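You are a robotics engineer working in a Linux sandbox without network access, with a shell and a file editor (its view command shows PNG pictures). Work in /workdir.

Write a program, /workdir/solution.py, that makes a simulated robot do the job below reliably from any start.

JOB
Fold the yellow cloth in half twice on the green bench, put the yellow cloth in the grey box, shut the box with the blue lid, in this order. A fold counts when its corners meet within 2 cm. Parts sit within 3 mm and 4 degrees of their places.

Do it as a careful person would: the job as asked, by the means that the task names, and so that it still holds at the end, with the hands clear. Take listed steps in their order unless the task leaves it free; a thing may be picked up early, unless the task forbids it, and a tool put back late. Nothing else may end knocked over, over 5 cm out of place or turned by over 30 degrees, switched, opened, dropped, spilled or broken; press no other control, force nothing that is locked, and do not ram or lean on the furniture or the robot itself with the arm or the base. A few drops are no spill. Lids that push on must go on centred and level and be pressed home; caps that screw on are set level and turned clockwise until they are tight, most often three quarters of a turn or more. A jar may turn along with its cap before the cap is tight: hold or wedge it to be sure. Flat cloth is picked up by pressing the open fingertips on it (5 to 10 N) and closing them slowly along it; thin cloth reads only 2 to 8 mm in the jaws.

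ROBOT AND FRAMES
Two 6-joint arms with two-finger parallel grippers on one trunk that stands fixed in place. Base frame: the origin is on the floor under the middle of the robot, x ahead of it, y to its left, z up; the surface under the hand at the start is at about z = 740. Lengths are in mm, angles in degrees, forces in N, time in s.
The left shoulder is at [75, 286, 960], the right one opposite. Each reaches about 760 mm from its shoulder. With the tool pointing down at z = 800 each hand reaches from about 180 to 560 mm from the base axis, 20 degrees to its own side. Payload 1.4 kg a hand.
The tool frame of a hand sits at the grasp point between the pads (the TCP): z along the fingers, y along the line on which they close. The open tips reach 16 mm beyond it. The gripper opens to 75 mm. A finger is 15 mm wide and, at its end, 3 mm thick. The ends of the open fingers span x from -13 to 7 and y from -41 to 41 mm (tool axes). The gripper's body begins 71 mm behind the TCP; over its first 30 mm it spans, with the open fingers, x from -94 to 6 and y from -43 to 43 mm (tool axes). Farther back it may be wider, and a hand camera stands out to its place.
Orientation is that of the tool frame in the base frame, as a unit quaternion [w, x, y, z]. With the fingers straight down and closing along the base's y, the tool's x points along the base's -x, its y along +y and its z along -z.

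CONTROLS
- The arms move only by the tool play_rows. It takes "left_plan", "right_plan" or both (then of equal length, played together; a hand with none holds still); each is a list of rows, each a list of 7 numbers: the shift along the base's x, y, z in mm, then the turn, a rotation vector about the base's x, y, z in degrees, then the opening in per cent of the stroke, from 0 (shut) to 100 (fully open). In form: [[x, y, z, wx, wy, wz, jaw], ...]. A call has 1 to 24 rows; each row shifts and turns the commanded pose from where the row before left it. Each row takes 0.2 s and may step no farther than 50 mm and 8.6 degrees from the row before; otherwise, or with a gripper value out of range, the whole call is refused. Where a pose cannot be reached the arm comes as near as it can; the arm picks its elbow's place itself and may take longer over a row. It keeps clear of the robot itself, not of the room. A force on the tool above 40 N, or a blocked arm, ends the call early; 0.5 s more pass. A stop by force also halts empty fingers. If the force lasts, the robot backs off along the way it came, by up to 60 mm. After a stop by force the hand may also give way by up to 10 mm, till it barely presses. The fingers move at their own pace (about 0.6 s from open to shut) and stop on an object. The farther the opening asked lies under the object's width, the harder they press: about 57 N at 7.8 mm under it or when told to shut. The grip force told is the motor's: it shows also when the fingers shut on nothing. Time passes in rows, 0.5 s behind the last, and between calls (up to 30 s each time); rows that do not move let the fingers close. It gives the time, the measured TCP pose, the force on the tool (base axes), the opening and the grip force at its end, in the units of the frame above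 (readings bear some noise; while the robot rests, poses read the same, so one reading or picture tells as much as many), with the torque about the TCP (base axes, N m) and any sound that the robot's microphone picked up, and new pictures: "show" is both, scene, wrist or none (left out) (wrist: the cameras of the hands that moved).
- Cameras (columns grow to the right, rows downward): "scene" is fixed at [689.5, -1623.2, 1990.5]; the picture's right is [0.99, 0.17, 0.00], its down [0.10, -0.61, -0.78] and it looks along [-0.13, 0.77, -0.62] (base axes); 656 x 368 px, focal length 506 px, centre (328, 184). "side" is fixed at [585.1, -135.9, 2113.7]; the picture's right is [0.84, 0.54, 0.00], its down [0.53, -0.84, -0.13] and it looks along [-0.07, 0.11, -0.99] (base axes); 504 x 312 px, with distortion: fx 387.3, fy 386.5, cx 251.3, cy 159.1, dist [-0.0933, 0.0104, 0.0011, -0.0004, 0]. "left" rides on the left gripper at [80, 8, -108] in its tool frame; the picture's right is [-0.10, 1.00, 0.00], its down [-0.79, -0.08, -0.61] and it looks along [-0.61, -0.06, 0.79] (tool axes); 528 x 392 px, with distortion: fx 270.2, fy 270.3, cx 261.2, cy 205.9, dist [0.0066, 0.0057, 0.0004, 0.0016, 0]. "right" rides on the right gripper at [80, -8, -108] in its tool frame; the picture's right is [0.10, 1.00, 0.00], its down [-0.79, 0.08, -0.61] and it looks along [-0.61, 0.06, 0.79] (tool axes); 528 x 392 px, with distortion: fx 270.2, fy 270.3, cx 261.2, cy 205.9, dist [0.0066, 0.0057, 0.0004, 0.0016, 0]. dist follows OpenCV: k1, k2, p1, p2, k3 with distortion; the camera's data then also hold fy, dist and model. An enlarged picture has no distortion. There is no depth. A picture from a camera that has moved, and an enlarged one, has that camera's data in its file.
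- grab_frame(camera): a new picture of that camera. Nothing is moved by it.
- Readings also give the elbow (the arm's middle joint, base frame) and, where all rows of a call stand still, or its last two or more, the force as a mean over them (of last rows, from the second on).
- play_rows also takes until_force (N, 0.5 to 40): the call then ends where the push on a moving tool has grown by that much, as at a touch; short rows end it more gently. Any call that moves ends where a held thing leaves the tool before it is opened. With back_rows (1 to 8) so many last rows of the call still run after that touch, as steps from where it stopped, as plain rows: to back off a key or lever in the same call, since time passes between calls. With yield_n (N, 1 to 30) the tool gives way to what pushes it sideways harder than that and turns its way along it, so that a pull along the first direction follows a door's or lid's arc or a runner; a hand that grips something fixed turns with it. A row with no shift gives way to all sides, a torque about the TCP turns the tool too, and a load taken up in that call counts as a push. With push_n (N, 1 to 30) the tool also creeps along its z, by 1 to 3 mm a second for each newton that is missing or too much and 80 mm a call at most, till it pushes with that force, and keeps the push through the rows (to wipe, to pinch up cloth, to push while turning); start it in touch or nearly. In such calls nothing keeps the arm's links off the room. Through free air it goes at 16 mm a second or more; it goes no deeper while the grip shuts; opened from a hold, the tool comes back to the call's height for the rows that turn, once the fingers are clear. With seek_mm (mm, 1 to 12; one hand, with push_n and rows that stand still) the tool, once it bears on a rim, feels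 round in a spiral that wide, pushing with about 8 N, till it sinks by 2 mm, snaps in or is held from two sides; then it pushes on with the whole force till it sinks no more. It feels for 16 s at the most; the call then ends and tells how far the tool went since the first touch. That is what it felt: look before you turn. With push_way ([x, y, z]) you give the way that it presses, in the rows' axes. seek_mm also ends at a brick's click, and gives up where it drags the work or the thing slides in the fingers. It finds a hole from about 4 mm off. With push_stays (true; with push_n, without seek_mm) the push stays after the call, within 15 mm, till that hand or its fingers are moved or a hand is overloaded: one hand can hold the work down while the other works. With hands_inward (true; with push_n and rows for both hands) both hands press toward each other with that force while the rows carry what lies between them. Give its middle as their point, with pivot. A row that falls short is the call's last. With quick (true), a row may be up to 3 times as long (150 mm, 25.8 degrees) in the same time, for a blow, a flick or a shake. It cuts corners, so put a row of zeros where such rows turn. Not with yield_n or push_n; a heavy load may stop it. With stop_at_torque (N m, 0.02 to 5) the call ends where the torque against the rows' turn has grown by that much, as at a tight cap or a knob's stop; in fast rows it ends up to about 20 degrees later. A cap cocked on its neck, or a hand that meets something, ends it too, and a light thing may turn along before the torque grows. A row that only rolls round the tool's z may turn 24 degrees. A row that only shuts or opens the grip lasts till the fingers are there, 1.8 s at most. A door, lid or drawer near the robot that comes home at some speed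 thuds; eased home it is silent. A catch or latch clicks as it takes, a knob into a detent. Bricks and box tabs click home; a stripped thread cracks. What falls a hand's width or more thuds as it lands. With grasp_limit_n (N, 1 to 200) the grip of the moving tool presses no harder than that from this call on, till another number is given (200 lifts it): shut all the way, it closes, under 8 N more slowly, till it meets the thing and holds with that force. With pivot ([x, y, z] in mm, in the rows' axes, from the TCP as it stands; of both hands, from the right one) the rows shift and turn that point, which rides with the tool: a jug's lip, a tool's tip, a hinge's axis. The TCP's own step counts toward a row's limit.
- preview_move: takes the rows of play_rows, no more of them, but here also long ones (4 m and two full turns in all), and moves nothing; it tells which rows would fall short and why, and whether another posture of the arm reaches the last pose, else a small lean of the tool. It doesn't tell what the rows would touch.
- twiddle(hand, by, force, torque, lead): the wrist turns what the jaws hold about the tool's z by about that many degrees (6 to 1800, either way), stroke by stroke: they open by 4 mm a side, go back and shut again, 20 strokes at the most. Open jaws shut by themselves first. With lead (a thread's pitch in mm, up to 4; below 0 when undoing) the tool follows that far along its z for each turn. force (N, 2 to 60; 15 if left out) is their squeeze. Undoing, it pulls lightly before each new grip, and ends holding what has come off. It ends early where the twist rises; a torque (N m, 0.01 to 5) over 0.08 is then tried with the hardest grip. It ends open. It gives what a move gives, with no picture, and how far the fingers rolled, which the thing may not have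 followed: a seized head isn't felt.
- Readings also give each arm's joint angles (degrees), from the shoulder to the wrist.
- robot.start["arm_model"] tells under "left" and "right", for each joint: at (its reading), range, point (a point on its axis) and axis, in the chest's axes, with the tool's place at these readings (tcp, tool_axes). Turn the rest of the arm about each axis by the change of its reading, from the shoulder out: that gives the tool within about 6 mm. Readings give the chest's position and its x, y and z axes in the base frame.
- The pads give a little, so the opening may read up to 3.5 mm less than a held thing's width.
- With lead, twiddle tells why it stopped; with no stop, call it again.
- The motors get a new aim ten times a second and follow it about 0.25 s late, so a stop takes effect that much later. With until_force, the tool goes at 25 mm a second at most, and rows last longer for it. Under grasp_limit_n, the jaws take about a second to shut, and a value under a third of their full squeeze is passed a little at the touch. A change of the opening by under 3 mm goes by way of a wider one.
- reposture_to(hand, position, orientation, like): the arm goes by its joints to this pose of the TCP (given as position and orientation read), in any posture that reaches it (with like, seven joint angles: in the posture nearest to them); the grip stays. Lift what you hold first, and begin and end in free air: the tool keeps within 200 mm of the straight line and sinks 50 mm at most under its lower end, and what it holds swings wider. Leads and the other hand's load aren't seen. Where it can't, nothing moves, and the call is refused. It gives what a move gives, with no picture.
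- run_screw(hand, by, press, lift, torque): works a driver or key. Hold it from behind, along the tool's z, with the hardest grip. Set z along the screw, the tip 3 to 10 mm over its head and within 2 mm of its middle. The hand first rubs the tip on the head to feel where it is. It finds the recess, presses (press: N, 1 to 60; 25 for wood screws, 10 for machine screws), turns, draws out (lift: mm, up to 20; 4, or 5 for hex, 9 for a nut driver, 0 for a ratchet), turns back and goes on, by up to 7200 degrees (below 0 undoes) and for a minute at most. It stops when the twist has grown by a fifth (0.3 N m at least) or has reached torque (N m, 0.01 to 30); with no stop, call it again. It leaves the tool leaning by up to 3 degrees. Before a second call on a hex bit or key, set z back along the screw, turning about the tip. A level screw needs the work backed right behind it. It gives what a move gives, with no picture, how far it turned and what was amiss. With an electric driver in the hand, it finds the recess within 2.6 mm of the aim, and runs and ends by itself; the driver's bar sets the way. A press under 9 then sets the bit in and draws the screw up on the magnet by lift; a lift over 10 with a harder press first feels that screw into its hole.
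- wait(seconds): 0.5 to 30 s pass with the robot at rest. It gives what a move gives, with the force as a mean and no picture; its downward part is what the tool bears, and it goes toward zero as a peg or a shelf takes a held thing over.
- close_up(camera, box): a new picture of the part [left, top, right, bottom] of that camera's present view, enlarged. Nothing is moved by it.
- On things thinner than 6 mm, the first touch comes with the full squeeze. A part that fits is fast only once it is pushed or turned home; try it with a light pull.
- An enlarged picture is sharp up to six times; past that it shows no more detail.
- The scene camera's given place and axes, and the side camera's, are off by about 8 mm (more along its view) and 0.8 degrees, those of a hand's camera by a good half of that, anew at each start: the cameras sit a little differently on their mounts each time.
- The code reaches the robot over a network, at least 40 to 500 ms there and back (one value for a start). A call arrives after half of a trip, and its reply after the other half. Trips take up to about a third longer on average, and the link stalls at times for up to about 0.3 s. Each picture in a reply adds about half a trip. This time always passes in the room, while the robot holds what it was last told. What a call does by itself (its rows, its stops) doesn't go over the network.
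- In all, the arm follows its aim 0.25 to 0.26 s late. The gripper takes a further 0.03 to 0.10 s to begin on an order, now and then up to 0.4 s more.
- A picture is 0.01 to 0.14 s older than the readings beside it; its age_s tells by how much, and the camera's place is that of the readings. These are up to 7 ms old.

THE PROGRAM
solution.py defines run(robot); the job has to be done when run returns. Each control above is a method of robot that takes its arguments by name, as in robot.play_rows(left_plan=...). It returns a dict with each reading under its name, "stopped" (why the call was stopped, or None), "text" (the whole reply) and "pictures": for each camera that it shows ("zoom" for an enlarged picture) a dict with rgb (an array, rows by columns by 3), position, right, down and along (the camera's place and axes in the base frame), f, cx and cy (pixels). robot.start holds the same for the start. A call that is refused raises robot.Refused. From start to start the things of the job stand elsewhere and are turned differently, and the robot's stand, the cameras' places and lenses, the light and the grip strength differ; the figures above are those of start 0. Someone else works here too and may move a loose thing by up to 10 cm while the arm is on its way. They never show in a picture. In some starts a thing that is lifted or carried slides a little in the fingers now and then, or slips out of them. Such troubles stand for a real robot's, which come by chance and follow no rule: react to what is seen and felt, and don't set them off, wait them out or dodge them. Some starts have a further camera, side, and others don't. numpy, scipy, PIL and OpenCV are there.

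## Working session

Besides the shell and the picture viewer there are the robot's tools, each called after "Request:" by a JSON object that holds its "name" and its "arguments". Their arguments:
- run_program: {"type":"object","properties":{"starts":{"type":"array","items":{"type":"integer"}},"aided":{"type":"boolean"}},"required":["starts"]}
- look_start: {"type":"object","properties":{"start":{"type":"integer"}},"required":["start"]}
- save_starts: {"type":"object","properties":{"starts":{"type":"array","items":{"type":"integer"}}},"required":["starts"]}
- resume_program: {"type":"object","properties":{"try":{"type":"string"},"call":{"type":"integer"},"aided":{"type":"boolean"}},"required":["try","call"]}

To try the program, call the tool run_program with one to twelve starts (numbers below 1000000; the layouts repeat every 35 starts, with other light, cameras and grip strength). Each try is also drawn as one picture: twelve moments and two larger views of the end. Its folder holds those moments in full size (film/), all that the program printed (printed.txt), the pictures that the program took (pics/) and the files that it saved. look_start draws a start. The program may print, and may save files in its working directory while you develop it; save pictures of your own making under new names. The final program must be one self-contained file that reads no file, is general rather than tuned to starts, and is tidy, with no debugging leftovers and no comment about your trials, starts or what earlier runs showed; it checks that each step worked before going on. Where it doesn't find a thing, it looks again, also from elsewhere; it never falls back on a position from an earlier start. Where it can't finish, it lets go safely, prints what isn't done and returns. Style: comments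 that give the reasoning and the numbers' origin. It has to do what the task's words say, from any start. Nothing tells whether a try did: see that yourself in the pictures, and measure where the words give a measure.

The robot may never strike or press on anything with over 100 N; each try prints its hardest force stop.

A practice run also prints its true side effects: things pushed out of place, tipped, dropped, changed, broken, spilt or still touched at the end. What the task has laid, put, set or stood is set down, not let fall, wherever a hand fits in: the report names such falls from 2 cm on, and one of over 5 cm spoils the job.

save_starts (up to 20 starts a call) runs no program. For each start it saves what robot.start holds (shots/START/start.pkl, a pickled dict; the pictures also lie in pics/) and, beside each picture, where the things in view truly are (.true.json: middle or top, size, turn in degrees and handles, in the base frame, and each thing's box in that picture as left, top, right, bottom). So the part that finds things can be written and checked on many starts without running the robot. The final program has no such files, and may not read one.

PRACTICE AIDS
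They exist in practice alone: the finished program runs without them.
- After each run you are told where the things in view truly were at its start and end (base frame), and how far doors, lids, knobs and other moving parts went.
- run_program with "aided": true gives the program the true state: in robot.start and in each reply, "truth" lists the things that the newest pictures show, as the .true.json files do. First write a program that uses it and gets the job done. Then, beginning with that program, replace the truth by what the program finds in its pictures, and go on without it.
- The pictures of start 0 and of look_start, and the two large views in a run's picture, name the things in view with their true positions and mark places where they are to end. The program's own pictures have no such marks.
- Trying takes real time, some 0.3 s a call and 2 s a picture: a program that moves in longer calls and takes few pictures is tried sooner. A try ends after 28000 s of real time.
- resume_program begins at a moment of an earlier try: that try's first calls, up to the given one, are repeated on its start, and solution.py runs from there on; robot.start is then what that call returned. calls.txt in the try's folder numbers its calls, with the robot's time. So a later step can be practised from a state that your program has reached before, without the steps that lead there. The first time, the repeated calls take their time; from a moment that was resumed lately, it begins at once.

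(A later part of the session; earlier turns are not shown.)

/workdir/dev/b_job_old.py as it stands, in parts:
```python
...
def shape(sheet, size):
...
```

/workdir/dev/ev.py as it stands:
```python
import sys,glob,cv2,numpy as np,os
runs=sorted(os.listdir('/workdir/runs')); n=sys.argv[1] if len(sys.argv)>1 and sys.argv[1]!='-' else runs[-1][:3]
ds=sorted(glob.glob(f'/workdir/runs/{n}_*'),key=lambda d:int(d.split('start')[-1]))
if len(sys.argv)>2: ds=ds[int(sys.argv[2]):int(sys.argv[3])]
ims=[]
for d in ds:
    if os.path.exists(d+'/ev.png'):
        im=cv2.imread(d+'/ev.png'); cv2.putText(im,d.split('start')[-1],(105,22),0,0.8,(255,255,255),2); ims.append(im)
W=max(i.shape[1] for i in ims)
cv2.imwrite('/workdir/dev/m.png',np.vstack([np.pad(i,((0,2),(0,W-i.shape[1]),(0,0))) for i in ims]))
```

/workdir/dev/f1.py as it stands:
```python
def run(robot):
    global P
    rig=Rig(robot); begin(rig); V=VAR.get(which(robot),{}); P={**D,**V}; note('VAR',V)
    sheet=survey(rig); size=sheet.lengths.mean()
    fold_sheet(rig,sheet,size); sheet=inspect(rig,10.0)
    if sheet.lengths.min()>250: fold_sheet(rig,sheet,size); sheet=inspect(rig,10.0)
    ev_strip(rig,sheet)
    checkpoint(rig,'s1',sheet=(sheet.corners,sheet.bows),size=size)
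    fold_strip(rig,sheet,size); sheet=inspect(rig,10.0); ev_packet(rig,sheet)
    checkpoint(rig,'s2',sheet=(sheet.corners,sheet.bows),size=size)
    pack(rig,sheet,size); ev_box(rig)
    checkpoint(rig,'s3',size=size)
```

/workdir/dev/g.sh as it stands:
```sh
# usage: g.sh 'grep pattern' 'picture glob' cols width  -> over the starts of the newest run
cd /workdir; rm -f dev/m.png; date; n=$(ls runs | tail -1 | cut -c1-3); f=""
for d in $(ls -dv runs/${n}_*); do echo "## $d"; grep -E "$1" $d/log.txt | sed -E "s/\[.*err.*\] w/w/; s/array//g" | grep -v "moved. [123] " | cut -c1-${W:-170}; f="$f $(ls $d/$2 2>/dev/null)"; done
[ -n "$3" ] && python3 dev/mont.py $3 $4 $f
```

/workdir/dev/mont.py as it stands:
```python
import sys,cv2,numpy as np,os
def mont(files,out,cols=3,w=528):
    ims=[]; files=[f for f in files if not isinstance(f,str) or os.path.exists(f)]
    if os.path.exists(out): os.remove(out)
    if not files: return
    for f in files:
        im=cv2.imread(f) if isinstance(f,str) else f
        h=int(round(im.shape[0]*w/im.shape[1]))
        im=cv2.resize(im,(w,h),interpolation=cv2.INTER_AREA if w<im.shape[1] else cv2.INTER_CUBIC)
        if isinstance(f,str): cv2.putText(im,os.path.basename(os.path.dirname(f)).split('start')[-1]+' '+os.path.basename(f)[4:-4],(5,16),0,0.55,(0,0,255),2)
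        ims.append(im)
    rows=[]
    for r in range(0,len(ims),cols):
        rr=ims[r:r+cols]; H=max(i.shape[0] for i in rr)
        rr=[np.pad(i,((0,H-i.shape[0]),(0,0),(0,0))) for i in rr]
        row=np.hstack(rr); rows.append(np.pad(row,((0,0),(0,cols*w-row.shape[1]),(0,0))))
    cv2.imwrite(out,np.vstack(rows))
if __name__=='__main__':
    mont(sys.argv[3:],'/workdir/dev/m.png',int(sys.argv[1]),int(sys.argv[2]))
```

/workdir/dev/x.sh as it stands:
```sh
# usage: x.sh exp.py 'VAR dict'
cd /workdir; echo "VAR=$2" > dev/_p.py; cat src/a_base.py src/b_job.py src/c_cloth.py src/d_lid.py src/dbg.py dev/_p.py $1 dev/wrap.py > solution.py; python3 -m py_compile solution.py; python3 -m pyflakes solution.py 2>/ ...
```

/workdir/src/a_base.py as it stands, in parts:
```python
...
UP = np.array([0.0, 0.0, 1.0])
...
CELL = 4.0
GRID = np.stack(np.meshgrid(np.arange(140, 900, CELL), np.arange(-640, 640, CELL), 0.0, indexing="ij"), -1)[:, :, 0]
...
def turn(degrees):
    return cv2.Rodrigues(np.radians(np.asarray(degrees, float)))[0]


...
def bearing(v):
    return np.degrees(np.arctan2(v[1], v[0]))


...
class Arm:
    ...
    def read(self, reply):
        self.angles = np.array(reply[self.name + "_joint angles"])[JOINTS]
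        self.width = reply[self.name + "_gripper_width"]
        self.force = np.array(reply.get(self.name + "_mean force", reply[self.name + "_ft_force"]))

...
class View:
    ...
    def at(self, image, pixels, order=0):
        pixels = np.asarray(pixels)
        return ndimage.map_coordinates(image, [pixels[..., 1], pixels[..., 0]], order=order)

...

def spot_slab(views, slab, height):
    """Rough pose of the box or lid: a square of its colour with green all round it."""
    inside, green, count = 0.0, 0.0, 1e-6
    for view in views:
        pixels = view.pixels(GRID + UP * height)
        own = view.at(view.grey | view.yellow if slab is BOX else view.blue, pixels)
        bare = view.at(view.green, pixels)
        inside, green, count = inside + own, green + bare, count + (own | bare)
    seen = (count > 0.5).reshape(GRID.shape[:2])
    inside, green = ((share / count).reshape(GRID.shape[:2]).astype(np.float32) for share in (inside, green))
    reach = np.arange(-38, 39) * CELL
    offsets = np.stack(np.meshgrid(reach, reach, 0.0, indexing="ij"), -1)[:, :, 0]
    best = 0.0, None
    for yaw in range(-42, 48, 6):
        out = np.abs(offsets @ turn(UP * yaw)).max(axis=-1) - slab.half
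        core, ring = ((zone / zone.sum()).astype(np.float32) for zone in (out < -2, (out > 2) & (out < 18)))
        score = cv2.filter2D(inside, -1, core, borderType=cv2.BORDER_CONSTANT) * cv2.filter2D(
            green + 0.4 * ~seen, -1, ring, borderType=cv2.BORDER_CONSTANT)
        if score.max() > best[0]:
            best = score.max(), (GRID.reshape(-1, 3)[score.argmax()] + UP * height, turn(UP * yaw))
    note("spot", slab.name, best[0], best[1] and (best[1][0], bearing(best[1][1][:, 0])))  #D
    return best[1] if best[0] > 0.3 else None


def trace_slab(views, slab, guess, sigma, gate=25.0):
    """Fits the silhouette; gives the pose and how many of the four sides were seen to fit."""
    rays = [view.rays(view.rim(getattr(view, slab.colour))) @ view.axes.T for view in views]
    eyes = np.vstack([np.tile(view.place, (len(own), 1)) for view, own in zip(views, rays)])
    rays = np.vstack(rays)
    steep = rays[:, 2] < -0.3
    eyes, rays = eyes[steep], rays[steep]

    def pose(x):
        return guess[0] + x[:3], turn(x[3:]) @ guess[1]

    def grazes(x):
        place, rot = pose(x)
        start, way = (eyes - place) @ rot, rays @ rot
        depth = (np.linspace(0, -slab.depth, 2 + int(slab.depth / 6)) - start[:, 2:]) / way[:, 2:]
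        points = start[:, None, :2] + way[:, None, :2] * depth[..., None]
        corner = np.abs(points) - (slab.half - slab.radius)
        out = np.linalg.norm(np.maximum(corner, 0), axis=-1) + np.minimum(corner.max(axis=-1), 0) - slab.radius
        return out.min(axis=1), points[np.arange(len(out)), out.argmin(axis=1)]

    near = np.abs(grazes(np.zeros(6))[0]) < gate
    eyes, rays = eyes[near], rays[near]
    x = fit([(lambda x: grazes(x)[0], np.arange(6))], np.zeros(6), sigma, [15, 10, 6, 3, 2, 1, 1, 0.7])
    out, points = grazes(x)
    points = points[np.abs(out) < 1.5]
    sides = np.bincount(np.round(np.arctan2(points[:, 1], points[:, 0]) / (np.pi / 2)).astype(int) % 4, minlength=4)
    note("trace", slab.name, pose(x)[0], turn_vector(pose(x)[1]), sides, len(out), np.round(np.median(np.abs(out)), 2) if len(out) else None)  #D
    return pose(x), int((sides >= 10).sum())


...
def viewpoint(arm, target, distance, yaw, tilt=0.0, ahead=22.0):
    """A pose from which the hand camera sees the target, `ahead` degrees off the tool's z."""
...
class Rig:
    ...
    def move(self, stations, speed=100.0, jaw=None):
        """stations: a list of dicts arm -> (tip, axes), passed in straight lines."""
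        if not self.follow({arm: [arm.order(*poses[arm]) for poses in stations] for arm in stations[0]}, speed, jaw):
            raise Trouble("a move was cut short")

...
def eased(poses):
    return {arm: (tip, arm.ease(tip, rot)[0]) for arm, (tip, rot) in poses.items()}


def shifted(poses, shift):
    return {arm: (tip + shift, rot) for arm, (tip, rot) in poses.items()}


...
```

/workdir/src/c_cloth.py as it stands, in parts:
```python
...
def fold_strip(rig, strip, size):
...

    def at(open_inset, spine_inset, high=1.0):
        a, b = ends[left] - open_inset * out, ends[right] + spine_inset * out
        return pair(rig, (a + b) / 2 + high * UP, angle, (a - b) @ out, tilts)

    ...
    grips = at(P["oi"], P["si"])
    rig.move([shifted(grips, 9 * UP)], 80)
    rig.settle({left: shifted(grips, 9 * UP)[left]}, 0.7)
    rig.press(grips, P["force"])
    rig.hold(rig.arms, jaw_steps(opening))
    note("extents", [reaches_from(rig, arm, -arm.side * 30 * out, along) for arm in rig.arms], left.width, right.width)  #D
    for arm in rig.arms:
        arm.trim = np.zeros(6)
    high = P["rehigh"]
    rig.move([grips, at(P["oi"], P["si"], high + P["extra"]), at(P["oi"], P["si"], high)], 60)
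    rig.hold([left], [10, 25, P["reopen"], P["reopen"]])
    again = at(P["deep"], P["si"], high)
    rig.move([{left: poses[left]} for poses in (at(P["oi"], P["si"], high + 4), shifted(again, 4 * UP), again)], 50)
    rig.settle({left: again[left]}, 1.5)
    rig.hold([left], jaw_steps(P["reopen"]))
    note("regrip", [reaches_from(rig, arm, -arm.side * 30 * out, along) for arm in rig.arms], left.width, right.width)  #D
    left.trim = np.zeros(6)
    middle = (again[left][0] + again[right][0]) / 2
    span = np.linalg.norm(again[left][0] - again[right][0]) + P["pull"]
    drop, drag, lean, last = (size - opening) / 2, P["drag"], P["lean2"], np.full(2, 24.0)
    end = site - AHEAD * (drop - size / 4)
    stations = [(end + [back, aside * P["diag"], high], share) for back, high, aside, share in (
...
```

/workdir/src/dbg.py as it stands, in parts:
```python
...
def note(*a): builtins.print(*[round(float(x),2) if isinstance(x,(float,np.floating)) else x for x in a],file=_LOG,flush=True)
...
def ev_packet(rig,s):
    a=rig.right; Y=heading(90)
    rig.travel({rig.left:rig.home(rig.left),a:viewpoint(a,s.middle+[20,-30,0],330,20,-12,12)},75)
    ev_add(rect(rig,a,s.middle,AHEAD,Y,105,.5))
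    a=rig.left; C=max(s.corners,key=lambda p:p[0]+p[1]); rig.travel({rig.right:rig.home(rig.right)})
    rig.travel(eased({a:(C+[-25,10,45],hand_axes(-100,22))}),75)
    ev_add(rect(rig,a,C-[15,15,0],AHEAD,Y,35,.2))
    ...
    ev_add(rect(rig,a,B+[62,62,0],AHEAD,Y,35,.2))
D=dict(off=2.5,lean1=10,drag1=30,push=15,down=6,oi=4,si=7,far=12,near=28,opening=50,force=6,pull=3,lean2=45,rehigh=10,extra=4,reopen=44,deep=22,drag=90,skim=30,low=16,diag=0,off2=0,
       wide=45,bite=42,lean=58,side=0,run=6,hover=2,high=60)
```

View /workdir/dev/m.png

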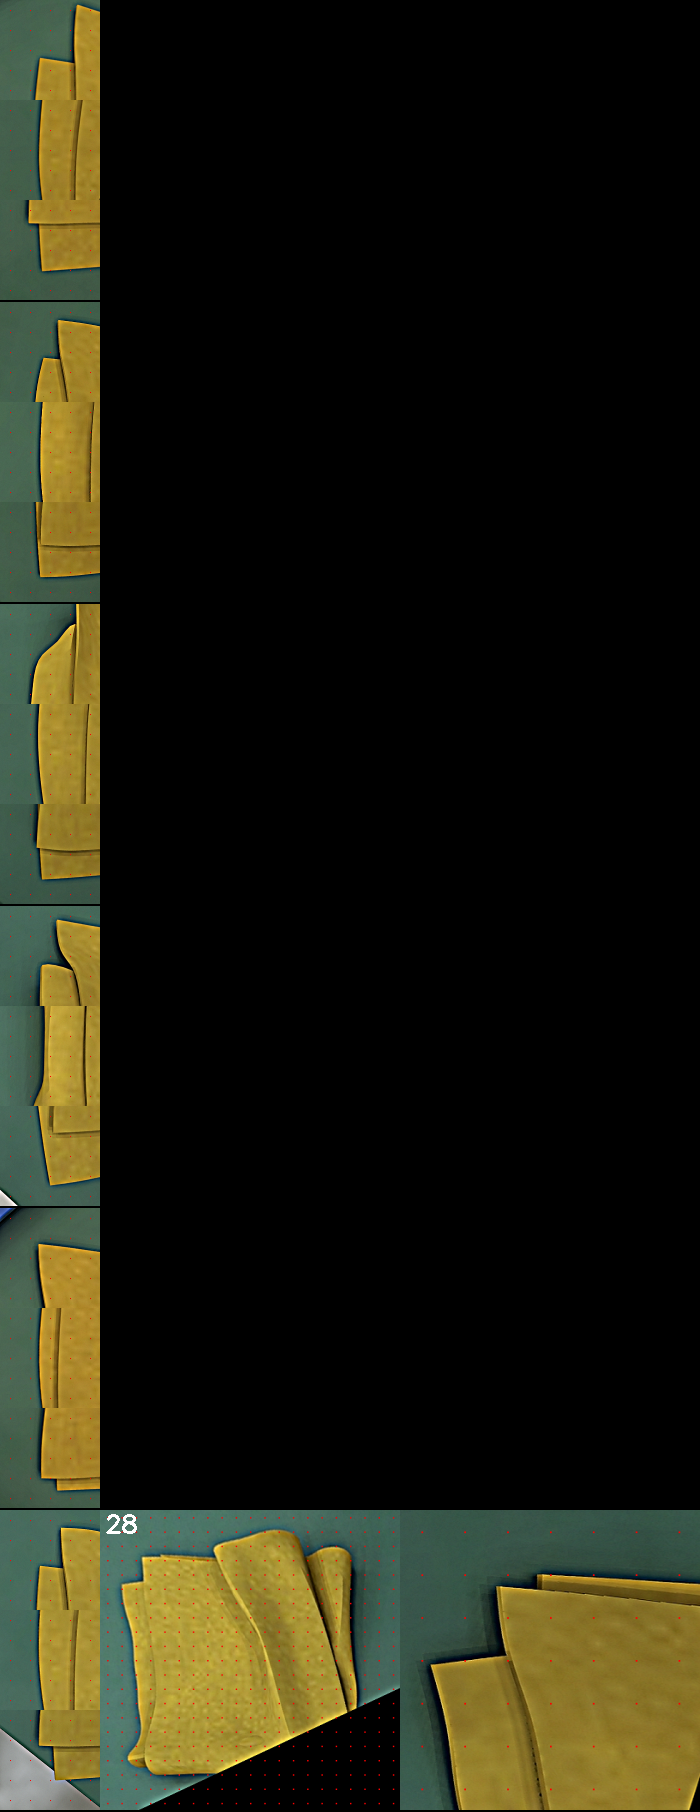

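```bash
cd /workdir; sed -n 18,34p runs/049_start2/calls.txt | cut -c1-150; ls runs/049_start2/pics | grep png | tr '\n' ' '; grep -h "^extent " runs/04[47]_*/log.txt
```

```text
18 16.0 s grab_frame
19 16.1 s grab_frame
20 24.0 s play_rows
21 25.2 s preview_move
22 25.2 s grab_frame
23 25.3 s grab_frame
24 27.7 s play_rows
25 28.6 s play_rows
26 29.6 s play_rows
27 29.6 s grab_frame
28 29.7 s grab_frame
29 31.5 s play_rows
30 34.6 s play_rows
31 34.6 s grab_frame
32 34.7 s grab_frame
33 35.9 s play_rows
34 39.1 s play_rows
000_left.png 000_right.png 000_scene.png 000_side.png 001_scene.png 002_side.png 006_left.png 007_right.png 010_left.png 011_right.png 013_left.png 014_right.png 017_left.png 018_right.png 020_left.png 021_right.png 025_left.png 026_right.png 031_left.png 032_right.png 035_left.png 037_right.png 048_left.png 049_right.png 051_zoom.png 052_zoom.png 053_zoom.png 060_left.png 061_right.png extent left [130.0, 126.0]
extent right [130.0, 130.0]
extent left [128.0, 126.0]
extent right [129.0, 128.0]
extent left [129.0, 127.0]
extent right [132.0, 131.0]
extent left [129.0, 128.0]
extent right [131.0, 131.0]
extent left [129.0, 126.0]
extent right [130.0, 130.0]
extent left [128.0, 125.0]
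extent right [130.0, 131.0]
extent left [129.0, 127.0]
extent right [130.0, 130.0]
extent left [129.0, 118.0]
extent right [129.0, 129.0]
extent left [129.0, 126.0]
extent right [131.0, 131.0]
extent left [129.0, 128.0]
extent right [133.0, 131.0]
extent left [129.0, 127.0]
extent right [131.0, 130.0]
extent left [128.0, 126.0]
extent right [133.0, 131.0]
```

```bash
cd /workdir; ls runs/049_start16/pics | grep png | tr '\n' ' '; python3 dev/mont.py 4 450 runs/049_start2/pics/{031_left,035_left,037_right}.png runs/049_start2/z01*.png runs/049_start16/pics/03[0-9]_{left,right}.png
```

```text
000_left.png 000_right.png 000_scene.png 000_side.png 001_scene.png 002_side.png 006_left.png 007_right.png 010_left.png 011_right.png 013_left.png 014_right.png 017_left.png 018_right.png 020_left.png 021_right.png 025_left.png 026_right.png 029_left.png 030_right.png 034_left.png 036_right.png 047_left.png 048_right.png 050_zoom.png 051_zoom.png 052_zoom.png 058_left.png 059_right.png 066_left.png 067_right.png 078_left.png 079_right.png 
```

View /workdir/dev/m.png

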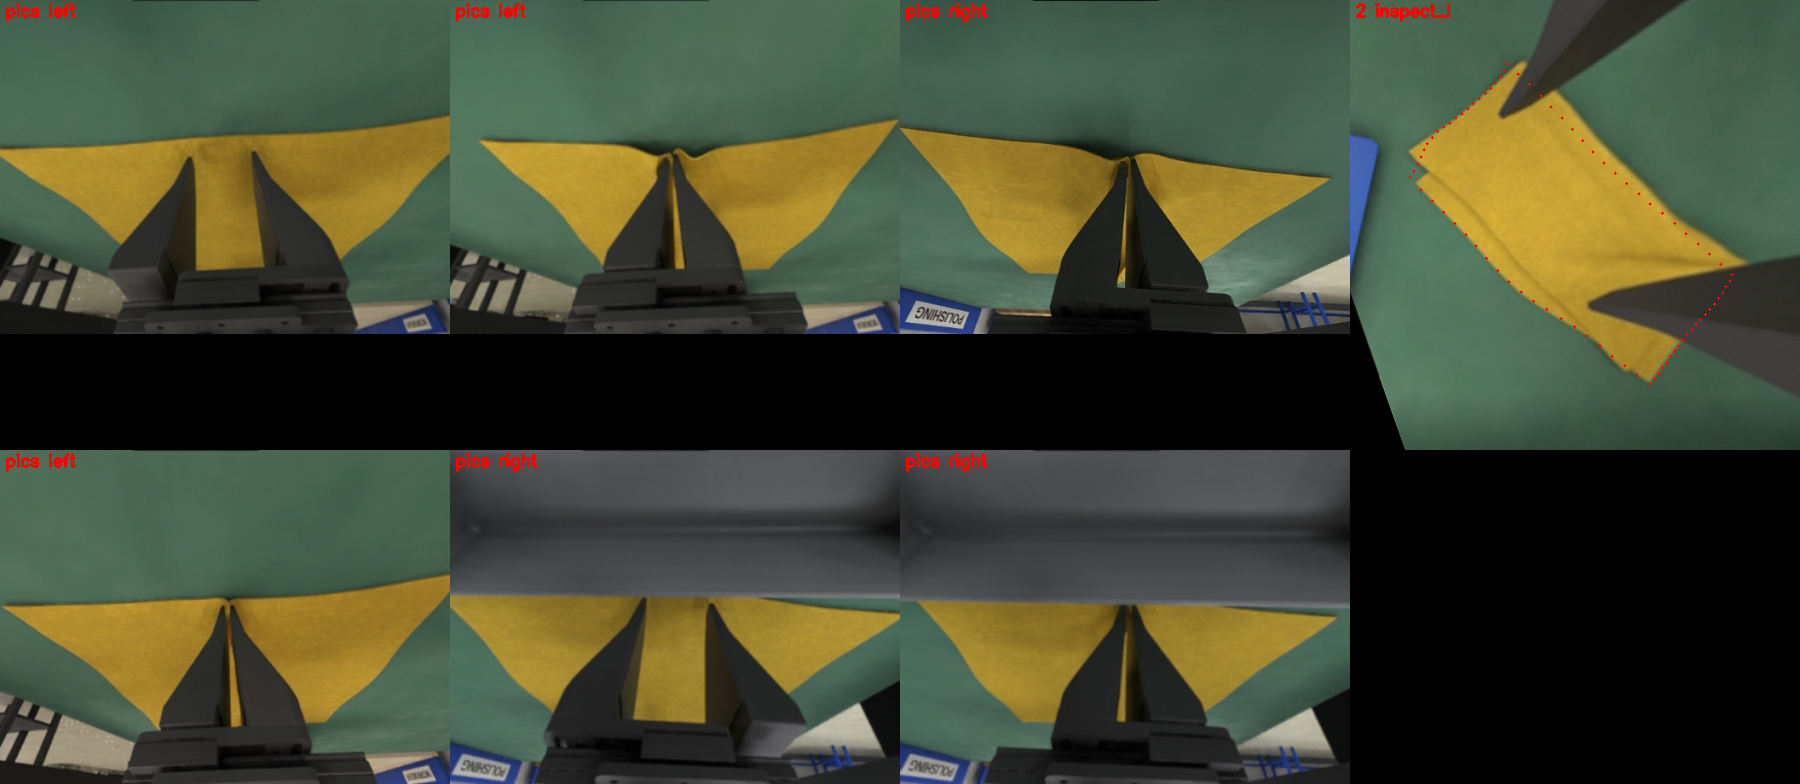

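```bash
cd /workdir; grep -E "spot box|moved.*box|carry" runs/049_start28/log.txt | cut -c1-150 | head -30
python3 - <<'E'
s=open('src/a_base.py').read()
a=s.index('def spot_slab'); b=s.index('def trace_slab')
s=s[:a]+'''def spot_slab(views, slab, height):
    """Rough pose of the box or lid: a square rimmed with its colour, with green all round it."""
    counts = np.zeros((3, GRID[..., 0].size))
    for view in views:
        pixels = view.pixels(GRID + UP * height)
        counts += [view.at(mask, pixels) for mask in (getattr(view, slab.colour), view.yellow, view.green)]
    seen = counts.sum(axis=0).reshape(GRID.shape[:2]) > 0
    own, yellow, green = (counts / (counts.sum(axis=0) + 1e-6)).reshape(3, *GRID.shape[:2]).astype(np.float32)
    reach = np.arange(-38, 39) * CELL
    offsets = np.stack(np.meshgrid(reach, reach, 0.0, indexing="ij"), -1)[:, :, 0]
    best = 0.0, None
    for yaw in range(-42, 48, 6):
        out = np.abs(offsets @ turn(UP * yaw)).max(axis=-1) - slab.half
        score = 1.0
        for share, low, high in ((own + yellow, -slab.half - 1, -2), (own, -18, -2), (green + 0.4 * ~seen, 2, 18)):
            zone = ((out > low) & (out < high)).astype(np.float32)
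            score = score * cv2.filter2D(share.astype(np.float32), -1, zone / zone.sum(), borderType=cv2.BORDER_CONSTANT)
        if score.max() > best[0]:
            best = score.max(), (GRID.reshape(-1, 3)[score.argmax()] + UP * height, turn(UP * yaw))
    note("spot", slab.name, best[0], best[1] and (best[1][0], bearing(best[1][1][:, 0])))  #D
    return best[1] if best[0] > 0.25 else None


'''+s[b:]
open('src/a_base.py','w').write(s)
s=open('src/c_cloth.py').read()
s=s.replace('''    def at(open_inset, spine_inset, high=1.0):
''','''    def at(open_inset, spine_inset, high=1.0, tilts=tilts):
''').replace('''    high = P["rehigh"]
    rig.move([grips, at(P["oi"], P["si"], high + P["extra"]), at(P["oi"], P["si"], high)], 60)
''','''    high, tilts = P["rehigh"], np.array([32.0, 20.0])
    ridge = at(P["oi"], P["si"], high, tilts)
    rig.move([grips, eased(shifted(ridge, P["extra"] * UP)), eased(ridge)], 60)
''').replace('''    again = at(P["deep"], P["si"], high)
    rig.move([{left: poses[left]} for poses in (at(P["oi"], P["si"], high + 4), shifted(again, 4 * UP), again)], 50)
''','''    again = at(P["deep"], P["si"], high, tilts)
    rig.move([{left: poses[left]} for poses in (shifted(ridge, 4 * UP), shifted(again, 4 * UP), again)], 50)
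''')
open('src/c_cloth.py','w').write(s)
s=open('src/dbg.py').read()
s=s.replace("viewpoint(a,s.middle+[20,-30,0],330,20,-12,12)","viewpoint(a,s.middle+[0,-20,0],330,0,-12,18)").replace('D=dict(off=2.5','D=dict(off=1.5')
open('src/dbg.py','w').write(s)
E
bash dev/x.sh dev/f1.py '{2:dict(opening=38),12:dict(opening=38,diag=25),15:dict(diag=25),7:dict(opening=38),28:dict(opening=38,diag=25),16:dict()}'
```

```text
  [moved] 1 0 grey box [550.0, -270.0, 762.0] -90.0
spot box 0.54 (array([ 548. , -264. ,  786.3]), 0.0)
carry l 43.7 [512.2 176.1 886.7] err [ 1.3 -4.1 -1.9] [-0.6 -0.2 -0.2] F [-2.  -1.7 -1.1] w 1.9
carry r 43.7 [ 517.2 -103.   887.4] err [ 0.   3.2 -1.2] [ 0.6 -0.1  0. ] F [-2.8 -0.4 -1.8] w 2.3
carry l 47.6 [512.9 170.4 889.2] err [-2.5 -0.2  0.6] [-0.7  0.9 12.7] F [-8.5  1.6 -1.7] w 1.8
carry r 47.6 [301.5  -9.4 891.6] err [5.6 4.1 3. ] [ 1.3 -1.1  0.2] F [3.1 3.3 1.3] w 2.3
carry l 53.8 [622.6  38.  758.6] err [-3.6 -0.6  1.3] [-13.  -26.2   0.7] F [0.  0.2 0.4] w 1.9
carry r 53.8 [ 412.1 -142.6  758.9] err [5.4 2.9 1.6] [ 0.5 -1.4  0.1] F [-1.8  0.7  1.1] w 2.3
  [moved] 40 58.0 grey box [552.0, -273.0, 762.0] -90.0
spot box 0.56 (array([ 548. , -272. ,  786.3]), 0.0)
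carry l 107.3 [452.   37.9 875.3] err [-4.8  1.3 -4.3] [ 0.3  1.2 -0.3] F [-0.4 -0.1 -2. ] w 11.1
carry r 107.3 [531.9 -58.3 873.2] err [ 3.2 -3.6 -6.4] [ 3.9 -9.2 -1.1] F [1.7 0.  0.3] w 3.0
carry l 110.7 [636.7 147.  880.5] err [1.1 0.2 1. ] [0.1 0.1 0.1] F [-8.7  1.3 -1.9] w 11.0
carry r 110.7 [634.4  28.7 879.1] err [-1.3 -1.9 -0.5] [ 5.1 -8.5  0.3] F [-0.1 -0.2  0.2] w 2.9
carry l 117.7 [410.1 123.5 755.5] err [ 0.7  1.7 -1.7] [ 0.2 -0.1 -0.2] F [ 1.4 -0.1  2.2] w 8.7
carry r 117.7 [410.2   3.2 756.4] err [ 0.8 -2.4 -0.9] [-0.4  0.2  0. ] F [-0.4 -0.7  1.4] w 2.9
spot box 0.49 (array([460. ,  72. , 786.3]), 0.0)
spot box 0.45 (array([484. ,  44. , 786.3]), 6.000000000000001)
spot box 0.42 (array([488. ,  92. , 786.3]), 0.0)
spot box 0.39 (array([484. ,  92. , 786.3]), -6.000000000000001)
spot box 0.39 (array([484. ,  56. , 786.3]), 18.0)
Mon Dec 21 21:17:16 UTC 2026
```

Request:
{"name": "run_program", "arguments": {"starts": [2,7,12,15,16,28], "aided": true}}

```text
start 2: the program ran to its end; ended at 154 s after 86 calls; force stops 0; side effects: none; picture: runs/050_start2/film.png
truly, at the start (base frame, mm): yellow cloth middle [447.0, -26.0, 741.0]; green bench top [549.0, -50.0, 740.0], turned -90.0 degrees; box top [400.0, -370.0, 744.0], turned -90.0 degrees; blue lid middle [412.0, 326.0, 758.0], turned -103.0 degrees; grey box middle [400.0, -370.0, 762.0], turned -90.0 degrees
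truly, at the end (base frame, mm): yellow cloth middle [440.0, -20.0, 746.0]; green bench top [549.0, -50.0, 740.0], turned -90.0 degrees; box top [400.0, -370.0, 744.0], turned -90.0 degrees; blue lid middle [412.0, 326.0, 758.0], turned -103.0 degrees; grey box middle [400.0, -370.0, 762.0], turned -90.0 degrees

start 7: the program ran to its end; ended at 209 s after 110 calls; force stops 0; side effects: none; picture: runs/050_start7/film.png
truly, at the start (base frame, mm): yellow cloth middle [515.0, -38.0, 741.0]; green bench top [649.0, -50.0, 740.0], turned -90.0 degrees; box top [500.0, -370.0, 744.0], turned -90.0 degrees; blue lid middle [479.0, 251.0, 758.0], turned -159.0 degrees; grey box middle [500.0, -370.0, 762.0], turned -90.0 degrees
truly, at the end (base frame, mm): yellow cloth middle [498.0, -344.0, 753.0]; green bench top [649.0, -50.0, 740.0], turned -90.0 degrees; box top [500.0, -370.0, 744.0], turned -90.0 degrees; blue lid middle [479.0, 251.0, 758.0], turned -159.0 degrees; grey box middle [500.0, -370.0, 762.0], turned -90.0 degrees

start 12: the program ran to its end; ended at 185 s after 107 calls; force stops 0; side effects: none; picture: runs/050_start12/film.png
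truly, at the start (base frame, mm): yellow cloth middle [458.0, -19.0, 741.0]; green bench top [599.0, 0.0, 740.0], turned -90.0 degrees; box top [450.0, -320.0, 744.0], turned -90.0 degrees; blue lid middle [472.0, 371.0, 758.0], turned 111.0 degrees; grey box middle [450.0, -320.0, 762.0], turned -90.0 degrees
truly, at the end (base frame, mm): yellow cloth middle [448.0, -312.0, 752.0]; green bench top [599.0, 0.0, 740.0], turned -90.0 degrees; box top [450.0, -320.0, 744.0], turned -90.0 degrees; blue lid middle [472.0, 371.0, 758.0], turned 111.0 degrees; grey box middle [450.0, -320.0, 762.0], turned -90.0 degrees

start 15: the program ran to its end; ended at 158 s after 91 calls; force stops 0; side effects: none; picture: runs/050_start15/film.png
truly, at the start (base frame, mm): yellow cloth middle [434.0, -15.0, 741.0]; green bench top [599.0, 0.0, 740.0], turned -90.0 degrees; box top [450.0, -320.0, 744.0], turned -90.0 degrees; blue lid middle [448.0, 346.0, 758.0], turned -45.0 degrees; grey box middle [450.0, -320.0, 762.0], turned -90.0 degrees
truly, at the end (base frame, mm): yellow cloth middle [428.0, 25.0, 746.0]; green bench top [599.0, 0.0, 740.0], turned -90.0 degrees; box top [450.0, -320.0, 744.0], turned -90.0 degrees; blue lid middle [448.0, 346.0, 758.0], turned -45.0 degrees; grey box middle [450.0, -320.0, 762.0], turned -90.0 degrees

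start 16: the program ran to its end; ended at 101 s after 67 calls; force stops 0; side effects: gc cloth is still touched; picture: runs/050_start16/film.png
truly, at the start (base frame, mm): yellow cloth middle [424.0, -136.0, 741.0]; green bench top [549.0, -100.0, 740.0], turned -90.0 degrees; box top [400.0, -420.0, 744.0], turned -90.0 degrees; blue lid middle [404.0, 256.0, 758.0], turned 85.0 degrees; grey box middle [400.0, -420.0, 762.0], turned -90.0 degrees
truly, at the end (base frame, mm): yellow cloth middle [443.0, -84.0, 800.0]; green bench top [549.0, -100.0, 740.0], turned -90.0 degrees; box top [400.0, -420.0, 744.0], turned -90.0 degrees; blue lid middle [404.0, 256.0, 758.0], turned 85.0 degrees; grey box middle [400.0, -420.0, 762.0], turned -90.0 degrees

start 28: the program ran to its end; ended at 183 s after 110 calls; force stops 0; side effects: none; picture: runs/050_start28/film.png
truly, at the start (base frame, mm): yellow cloth middle [524.0, 39.0, 741.0]; green bench top [699.0, 50.0, 740.0], turned -90.0 degrees; box top [550.0, -270.0, 744.0], turned -90.0 degrees; blue lid middle [567.0, 370.0, 758.0], turned -86.0 degrees; grey box middle [550.0, -270.0, 762.0], turned -90.0 degrees
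truly, at the end (base frame, mm): yellow cloth middle [550.0, -265.0, 751.0]; green bench top [699.0, 50.0, 740.0], turned -90.0 degrees; box top [552.0, -273.0, 744.0], turned -90.0 degrees; blue lid middle [567.0, 370.0, 758.0], turned -86.0 degrees; grey box middle [552.0, -273.0, 762.0], turned -90.0 degrees
```

```bash
cd /workdir; W=200 bash dev/g.sh 'TROUBLE|STOPPED|site|extent|regrip|gap|touch|hover|^in |clamp|again|sound|moved.*(box|lid)'; python3 dev/ev.py
```

```text
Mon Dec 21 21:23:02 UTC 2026
## runs/050_start2
strip site 8.08 [410.   10.  740.7] -45
extent [[125.0, 129.0], [131.0, 130.0]] [2.0, 2.3]
edge again left 0.84
edge again right 2.98
extents [[135.0, 131.0], [134.0, None]] 2.4 5.1
regrip [[125.0, 124.0], [135.0, 143.0]] 3.9 1.7
gap 54.05
nose again None
TROUBLE crash Trouble('the cloth has been moved') ['run:1359', 'pack:1051']
## runs/050_start7
strip site 23.06 [460.  -50.  739.3] -45
extent [[128.0, 130.0], [129.0, 130.0]] [2.4, 2.3]
edge again left 1.87
edge again right 2.84
extents [[141.0, 137.0], [132.0, None]] 5.4 1.6
regrip [[141.0, 134.0], [130.0, 145.0]] 3.1 1.6
gap 28.13
nose again 4.85
touch -0.18
hover r 180.3 w 44.9
in r 182.5 w 44.9
clamp 2.4
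## runs/050_start12
strip site 7.5 [410.   10.  740.6] -45
extent [[127.0, 129.0], [129.0, 129.0]] [2.3, 4.1]
edge again left 1.38
edge again right 3.35
extents [[135.0, 131.0], [130.0, 148.0]] 2.7 2.1
regrip [[124.0, 121.0], [128.0, 135.0]] 4.7 1.6
gap 31.5
nose again 5.56
touch -0.48
hover r 160.3 w 44.7
in r 162.5 w 44.6
clamp 7.9
## runs/050_start15
strip site 8.33 [410.   10.  740.1] -40
extent [[127.0, 130.0], [130.0, 131.0]] [2.1, 2.1]
edge again left 2.31
edge again right 3.41
extents [[133.0, 134.0], [130.0, 136.0]] 2.8 1.7
regrip [[136.0, 122.0], [134.0, None]] 3.5 1.7
gap 41.32
nose again None
TROUBLE crash Trouble('the cloth has been moved') ['run:1359', 'pack:1051']
## runs/050_start16
strip site 17.0 [410. -60. 740.] -45
extent [[127.0, 129.0], [130.0, None]] [2.2, 2.1]
edge again left 0.61
edge again right 1.76
extents [[155.0, 138.0], [137.0, 146.0]] 0.0 2.0
regrip [[152.0, 140.0], [139.0, 140.0]] 0.0 2.0
TROUBLE crash Trouble('the cloth slipped out of the fingers') ['run:1357', 'fold_strip:1012', 'carry:831']
## runs/050_start28
strip site 62.3 [480.  -10.  741.2] -50
extent [[124.0, 128.0], [126.0, 127.0]] [2.3, 1.8]
  [moved] 40 60.6 grey box [552.0, -273.0, 762.0] -90.0
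edge again left -0.04
edge again right 2.34
extents [[132.0, 130.0], [128.0, 130.0]] 5.8 2.3
regrip [[131.0, 121.0], [127.0, 131.0]] 3.7 1.8
gap 32.86
nose again 4.86
touch 0.61
hover r 157.6 w 44.8
in r 159.7 w 44.8
clamp 4.0
```

View /workdir/dev/m.png

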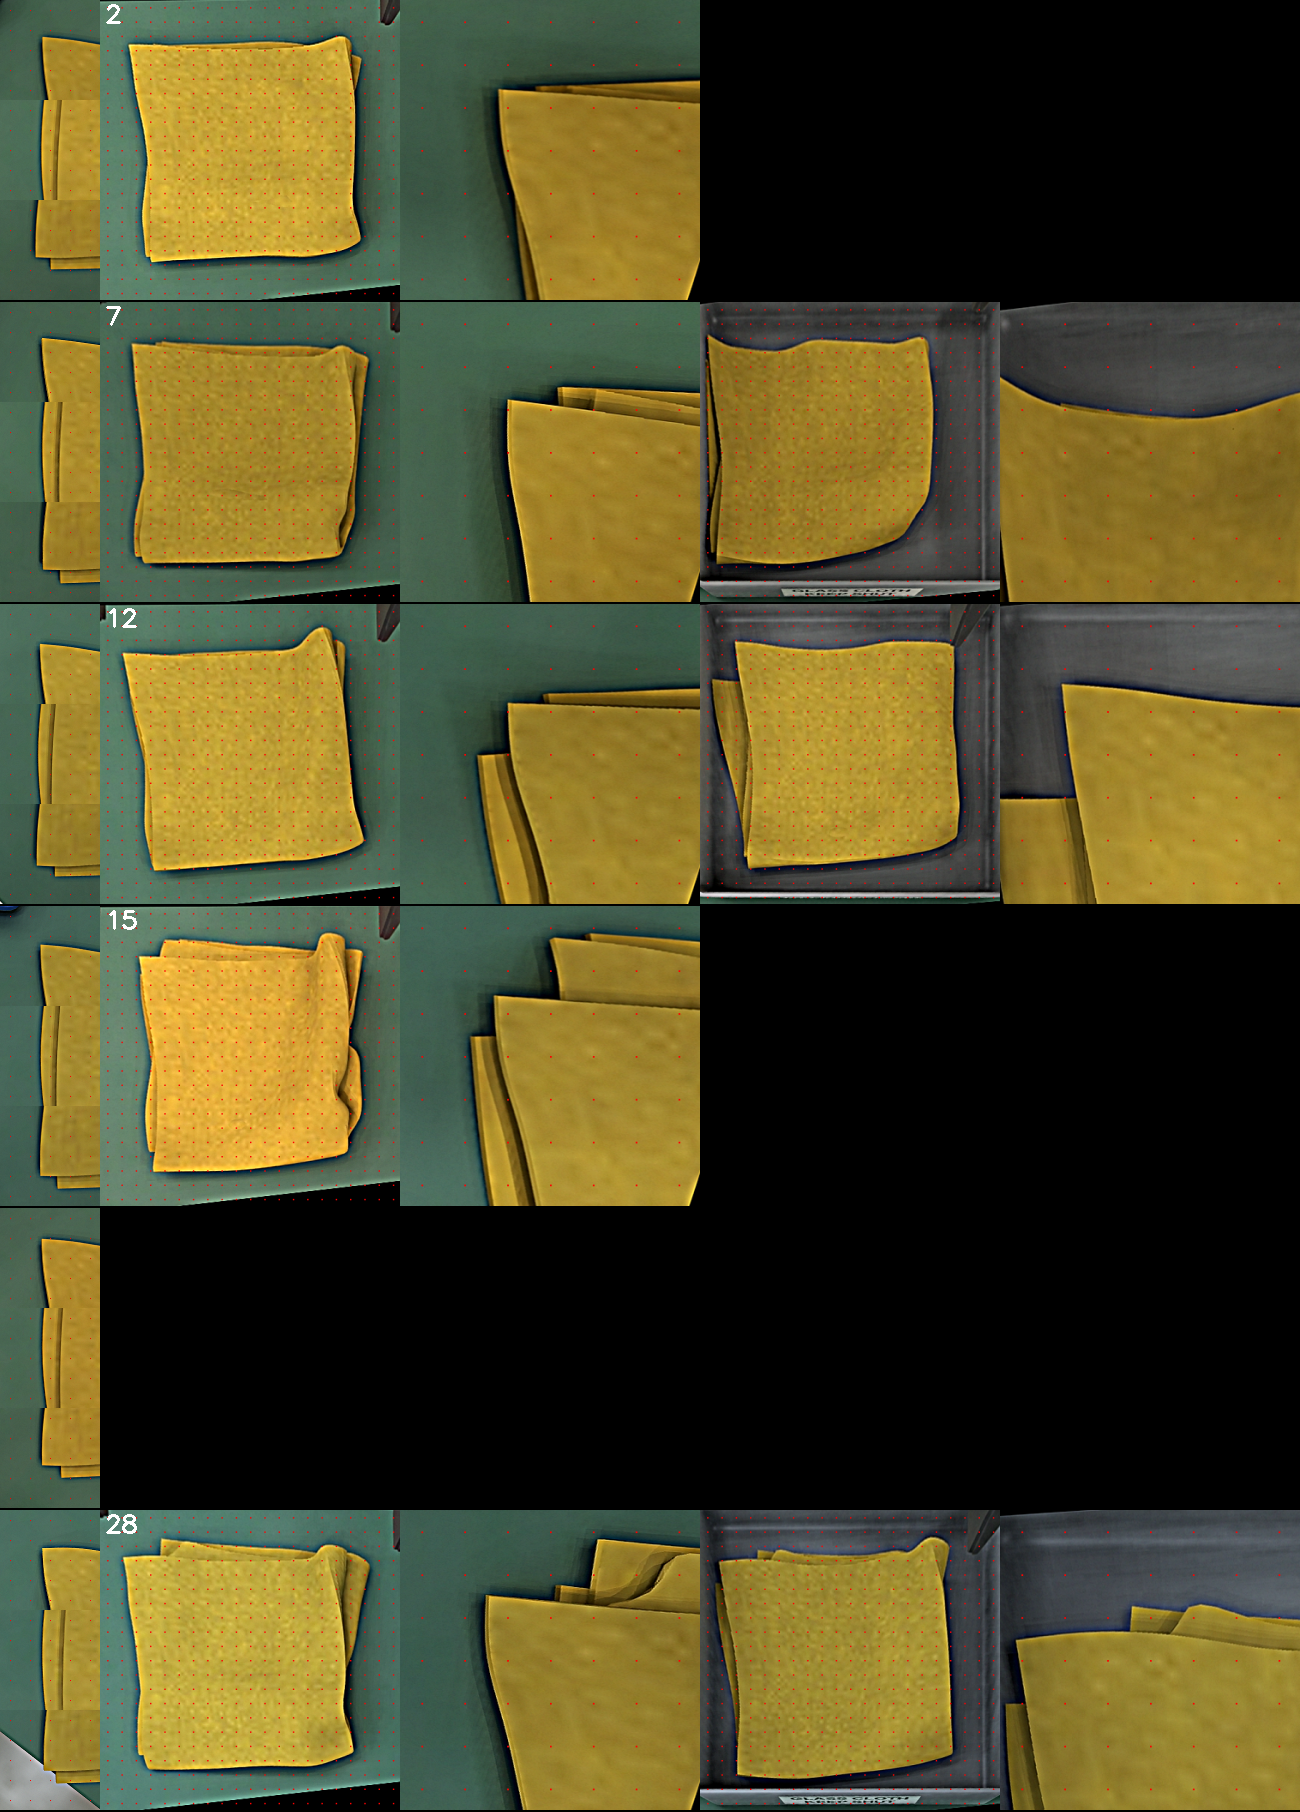

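```bash
cd /workdir; for d in runs/03[2-9]_* runs/04[0-3]_*; do if grep -q "def flip\|def fold_flip\|flip" $d/solution.py; then echo -n "$d: "; ls $d | grep -E "^z" | sed 's/z[0-9]*_//; s/.png//' | tr '\n' ' ' | cut -c1-200; echo; fi; done; cat dev/e24.py
```

```text
runs/033_start1: shut shut lift_l lift_r inspect_l inspect_r Xraised_r Xshut_r Xup_r Xlaid_r inspect_l inspect_r Xpacket Xside 

runs/033_start12: shut shut lift_l lift_r inspect_l inspect_r Xraised_l Xshut_l Xup_l Xlaid_l inspect_l inspect_r Xpacket Xside 

runs/033_start13: shut shut lift_l lift_r inspect_l inspect_r Xraised_r Xshut_r Xup_r Xlaid_r inspect_l inspect_r inspect_l inspect_r Xpacket Xside 

runs/033_start14: shut shut lift_l lift_r inspect_l inspect_r Xraised_r Xshut_r Xup_r Xlaid_r inspect_l inspect_r Xpacket Xside 

runs/033_start15: shut shut lift_l lift_r inspect_l inspect_r Xraised_l Xshut_l Xup_l Xlaid_l inspect_l inspect_r Xpacket Xside 

runs/033_start2: shut shut lift_l lift_r inspect_l inspect_r Xraised_r Xshut_r 

runs/040_start2: 
runs/041_start1: shut shut lift_l lift_r inspect_l inspect_r 

runs/041_start12: shut shut lift_l lift_r inspect_l inspect_r 

runs/041_start13: shut shut lift_l lift_r inspect_l inspect_r Yspine_l Yraised_r Yshut_r Yup_r Ylaid_r inspect_l inspect_r Xpacket 

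runs/041_start14: shut shut lift_l lift_r inspect_l inspect_r Yspine_l Yraised_r Yshut_r Yup_r Ylaid_r inspect_l inspect_r Xpacket 

runs/041_start15: shut shut lift_l lift_r inspect_l inspect_r 

runs/041_start2: shut shut lift_l lift_r inspect_l inspect_r Yspine_l Yraised_r Yshut_r Yup_r Ylaid_r inspect_l inspect_r Xpacket 

runs/043_start12: shut shut lift_l lift_r inspect_l inspect_r Yspine_r Yraised_l Yshut_l Yup_l 

runs/043_start13: shut shut lift_l lift_r 

runs/043_start14: shut shut lift_l lift_r 

runs/043_start15: shut shut lift_l lift_r inspect_l inspect_r Yspine_r Yraised_l Yshut_l Yup_l 

runs/043_start2: shut shut lift_l lift_r inspect_l inspect_r Yspine_r Yraised_l Yshut_l 

runs/043_start3: shut shut lift_l lift_r inspect_l inspect_r Yspine_r Yraised_l Yshut_l Yup_l 

def hands(rig, middle, angle, span, tilt, lean, lower=0):
    return pair(rig, middle, angle, span, tilt, lean)

def sweep(rig, arm, pin, way, opening, force):
    jaws=list(np.linspace(opening,0,2+int(opening/6))[1:])+[0,0]
    rig.play({arm:[arm.order(pin[0]-way*j/2,pin[1],-force*UP+P['side']*way) for j in jaws]},jaws)
    note('  swept',arm.name,'w',arm.width,'lag',(pin[0]-arm.tip())@way,(pin[0]-arm.tip())@np.cross(UP,way),'z',arm.tip()[2]-rig.bench)
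    arm.trim=np.zeros(6)

def free_end(views, bench, corner, way, width=148):
    """fits the free end: corner = its open (left) corner"""
    points=np.vstack([v.on_level(v.cloth_border(3),bench+2) for v in views])
    def local(x,p): return (p-np.r_[x[:2],bench])@turn(UP*x[2])
    def miss(x,p):
        q=local(x,p); return np.max([-q[:,0],q[:,1],-q[:,1]-x[3]],axis=0)
    x=x0=np.r_[corner[:2],bearing(way),width]
    for gate in (60,30,15,8):
        near=points[(local(x,points)[:,0]<70)&(np.abs(miss(x,points))<gate)]
        x=fit([(lambda x:miss(x,near),np.arange(4))],x0,[40,40,10,3],[gate/2,gate/4,gate/5],x)
    note('free end',x,x0,len(near),np.median(np.abs(miss(x,near))))
    return np.r_[x[:2],bench],x[2],x[3]

def flip(rig, sheet, loose, size):
    bite,opening,span,inset=P['bite'],P['opening'],P['span'],P['inset']
    oa,sa=rig.arms
    k=sheet.facing(loose); way=unit(sheet.edges[k]); near=sheet.corners[k]
    if way[0]<0: way,near=-way,sheet.corners[(k+1)%4]
    angle=bearing(way); inward=heading(angle-90); tilts=P['tilts']
    middle=near+bite*way+(inset+span/2)*inward+UP
    pins=pair(rig,middle,angle,span,tilts,P['lean'])
    note('flip',middle,angle,sheet.lengths)
    grips=shifted(pins,-way*opening/2)
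    rig.travel(raised(grips,70),opening)
    rig.move([shifted(grips,25*UP)],80); rig.move([shifted(grips,12*UP)],50); rig.settle(shifted(grips,12*UP))
    rig.press(grips,P['force'])
    sweep(rig,sa,pins[sa],way,opening,P['force']); tipzoom(rig,sa,'Yspine',90)
    up=P['up'][0]*way-P['up'][1]*inward+P['up'][2]*UP
    rig.move([{sa:pins[sa]},eased(shifted({sa:pins[sa]},up*[.3,.3,.55])),eased(shifted({sa:pins[sa]},up))],50)
    tipzoom(rig,oa,'Yraised',90)
    sweep(rig,oa,pins[oa],way,opening,P['force2']); tipzoom(rig,oa,'Yshut',90)
    rig.move([{oa:pins[oa]}],80)
    span+=P['pull']
    carry(rig,[pair(rig,middle+(35*way+55*UP),angle,span,tilts)],50)
    tipzoom(rig,oa,'Yup',130)
    L=size-bite; tl=(22,22)
    edge=np.array([P['xn'],P['y'],rig.bench]); fin=P['final']; w=heading(fin); D=P['drag']
    carry(rig,[pair(rig,middle+f*way+h*UP,angle,span,tl,5) for f,h in ((90,170),(110,L+15))],80)
    carry(rig,[pair(rig,edge-(D+10)*w+(L+15)*UP,fin,span,tl,5)],70)
    snap(rig,oa,'Yhang')
    half=size/2-bite
    carry(rig,[pair(rig,edge+f*w+h*UP,fin,span,tl,l) for f,h,l in ((5-D,L-8,5),(size/2+15-D,half-5,10),(size/2+40,half-15,15))],50)
    carry(rig,[pair(rig,edge+f*w+h*UP,fin,span,tl,l) for f,h,l in ((size/2-10,half-15,10),(95,85,5))],60)
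    views=[rig.look(a) for a in rig.arms]
    for v in views: keep(v.rgb,'Ytrack')
    corner,angle,width=free_end(views,rig.bench,edge+74*heading(fin+90),w)
    way,inward=heading(angle),heading(angle-90)
    end=corner+(bite+P['short'])*way+(inset+P['span']/2)*inward
    path=[pair(rig,end+back*way+h*UP,angle,span,tl,l*P['lean2']) for back,h,l in ((45,60,.5),(18,28,1),(0,P['high'],1))]
    carry(rig,path,50); rig.settle(path[-1])
    tipzoom(rig,oa,'Ylaid',90); tipzoom(rig,sa,'Ylaid',90)
    jaws=[5,10,16,22,22]; n=np.cos(np.radians(P['lean2']))*way+np.sin(np.radians(P['lean2']))*UP
    rig.play({a:[a.order(*eased(shifted(path[-1],n*j/2))[a]) for j in jaws] for a in rig.arms},jaws)
    for a in rig.arms: a.trim=np.zeros(6)
    end=shifted(path[-1],n*11-way*P['back']+P['rise']*UP)
    rig.move([eased(end),raised(end,70)],50)
    rig.places['cloth']=corner+75*way+75*inward
    rig.open_side=1; rig.way=-way; rig.corner=corner
    return -way

def packet_views(rig,sheet,corner):
    a=rig.right
    rig.travel({rig.left:rig.home(rig.left),a:viewpoint(a,sheet.middle+[-10,0,0],320,0,-12,18)},75)
    closeup(rig,a,sheet.middle,'Xpacket',half=110,step=.4)
    a=rig.left; C=min(sheet.corners,key=lambda p:np.linalg.norm(p-corner))
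    rig.travel({rig.right:rig.home(rig.right)})
    rig.travel(eased({a:(C+[10,0,45],hand_axes(-45,20))}),75)
    v=View(rig.start0['pictures'][a.name],a); c=v.pixels(C+[8,-8,0])[0]; r=38*v.focal/np.linalg.norm(C-v.place)
    pic=rig.robot.close_up(camera=a.name,box=[int(max(0,c[0]-r)),int(max(0,c[1]-r)),int(min(528,c[0]+r)),int(min(392,c[1]+r))])['pictures']['zoom']
    im=pic['rgb'].copy(); w=View(pic,a)
    im=np.clip(im.astype(np.float32)*2.2-1.2*cv2.GaussianBlur(im,(0,0),8),0,255).astype(np.uint8)
    for p in w.pixels([C+[i,j,4] for i in range(-40,41,10) for j in range(-40,41,10)]): cv2.circle(im,(int(p[0]),int(p[1])),2,(255,0,0),-1)
    keep(im,'Xside')

D=dict(bite=26,opening=34,force=7,force2=4,side=1,lean=2,high=12,span=110,pull=2,inset=22,up=(35,18,55),short=0,tilts=(20,28),
       xn=360.,y=0.,final=0,drag=30,lean2=35,back=35,rise=12)
VAR={2:{},3:{},12:dict(up=(50,26,60)),13:dict(up=(50,26,60)),14:dict(bite=22,opening=30),15:dict(bite=22,opening=30)}
def run(robot):
    global strip_site,P
    rig=Rig(robot); begin(rig); L,R=rig.arms
    P={**D,**VAR[which(robot)]}; note('VAR',VAR[which(robot)])
    strip_site=lambda rig,size:(np.array([445.,20,rig.bench]),55)
    sheet=survey(rig); size=sheet.lengths.mean()
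    loose=fold_cloth(rig,sheet,FIRST,AHEAD,size)
    sheet=inspect(rig,10.0)
    checkpoint(rig,'s1',sheet=(sheet.corners,sheet.bows),loose=loose,size=size)
    loose=flip(rig,sheet,loose,size)
    sheet=inspect(rig,10.0); packet_views(rig,sheet,rig.corner)
    checkpoint(rig,'s2',sheet=(sheet.corners,sheet.bows),loose=loose,size=size)
```

```bash
cd /workdir; python3 dev/mont.py 6 300 $(ls runs/033_start{1,12,13,14,15}/*Xpacket.png runs/041_start{2,13,14}/*Xpacket.png runs/033_start{1,12,13,14,15}/*Xside.png runs/033_start12/*X{raised,shut,up,laid}*.png)
```

```text
(no output)
```

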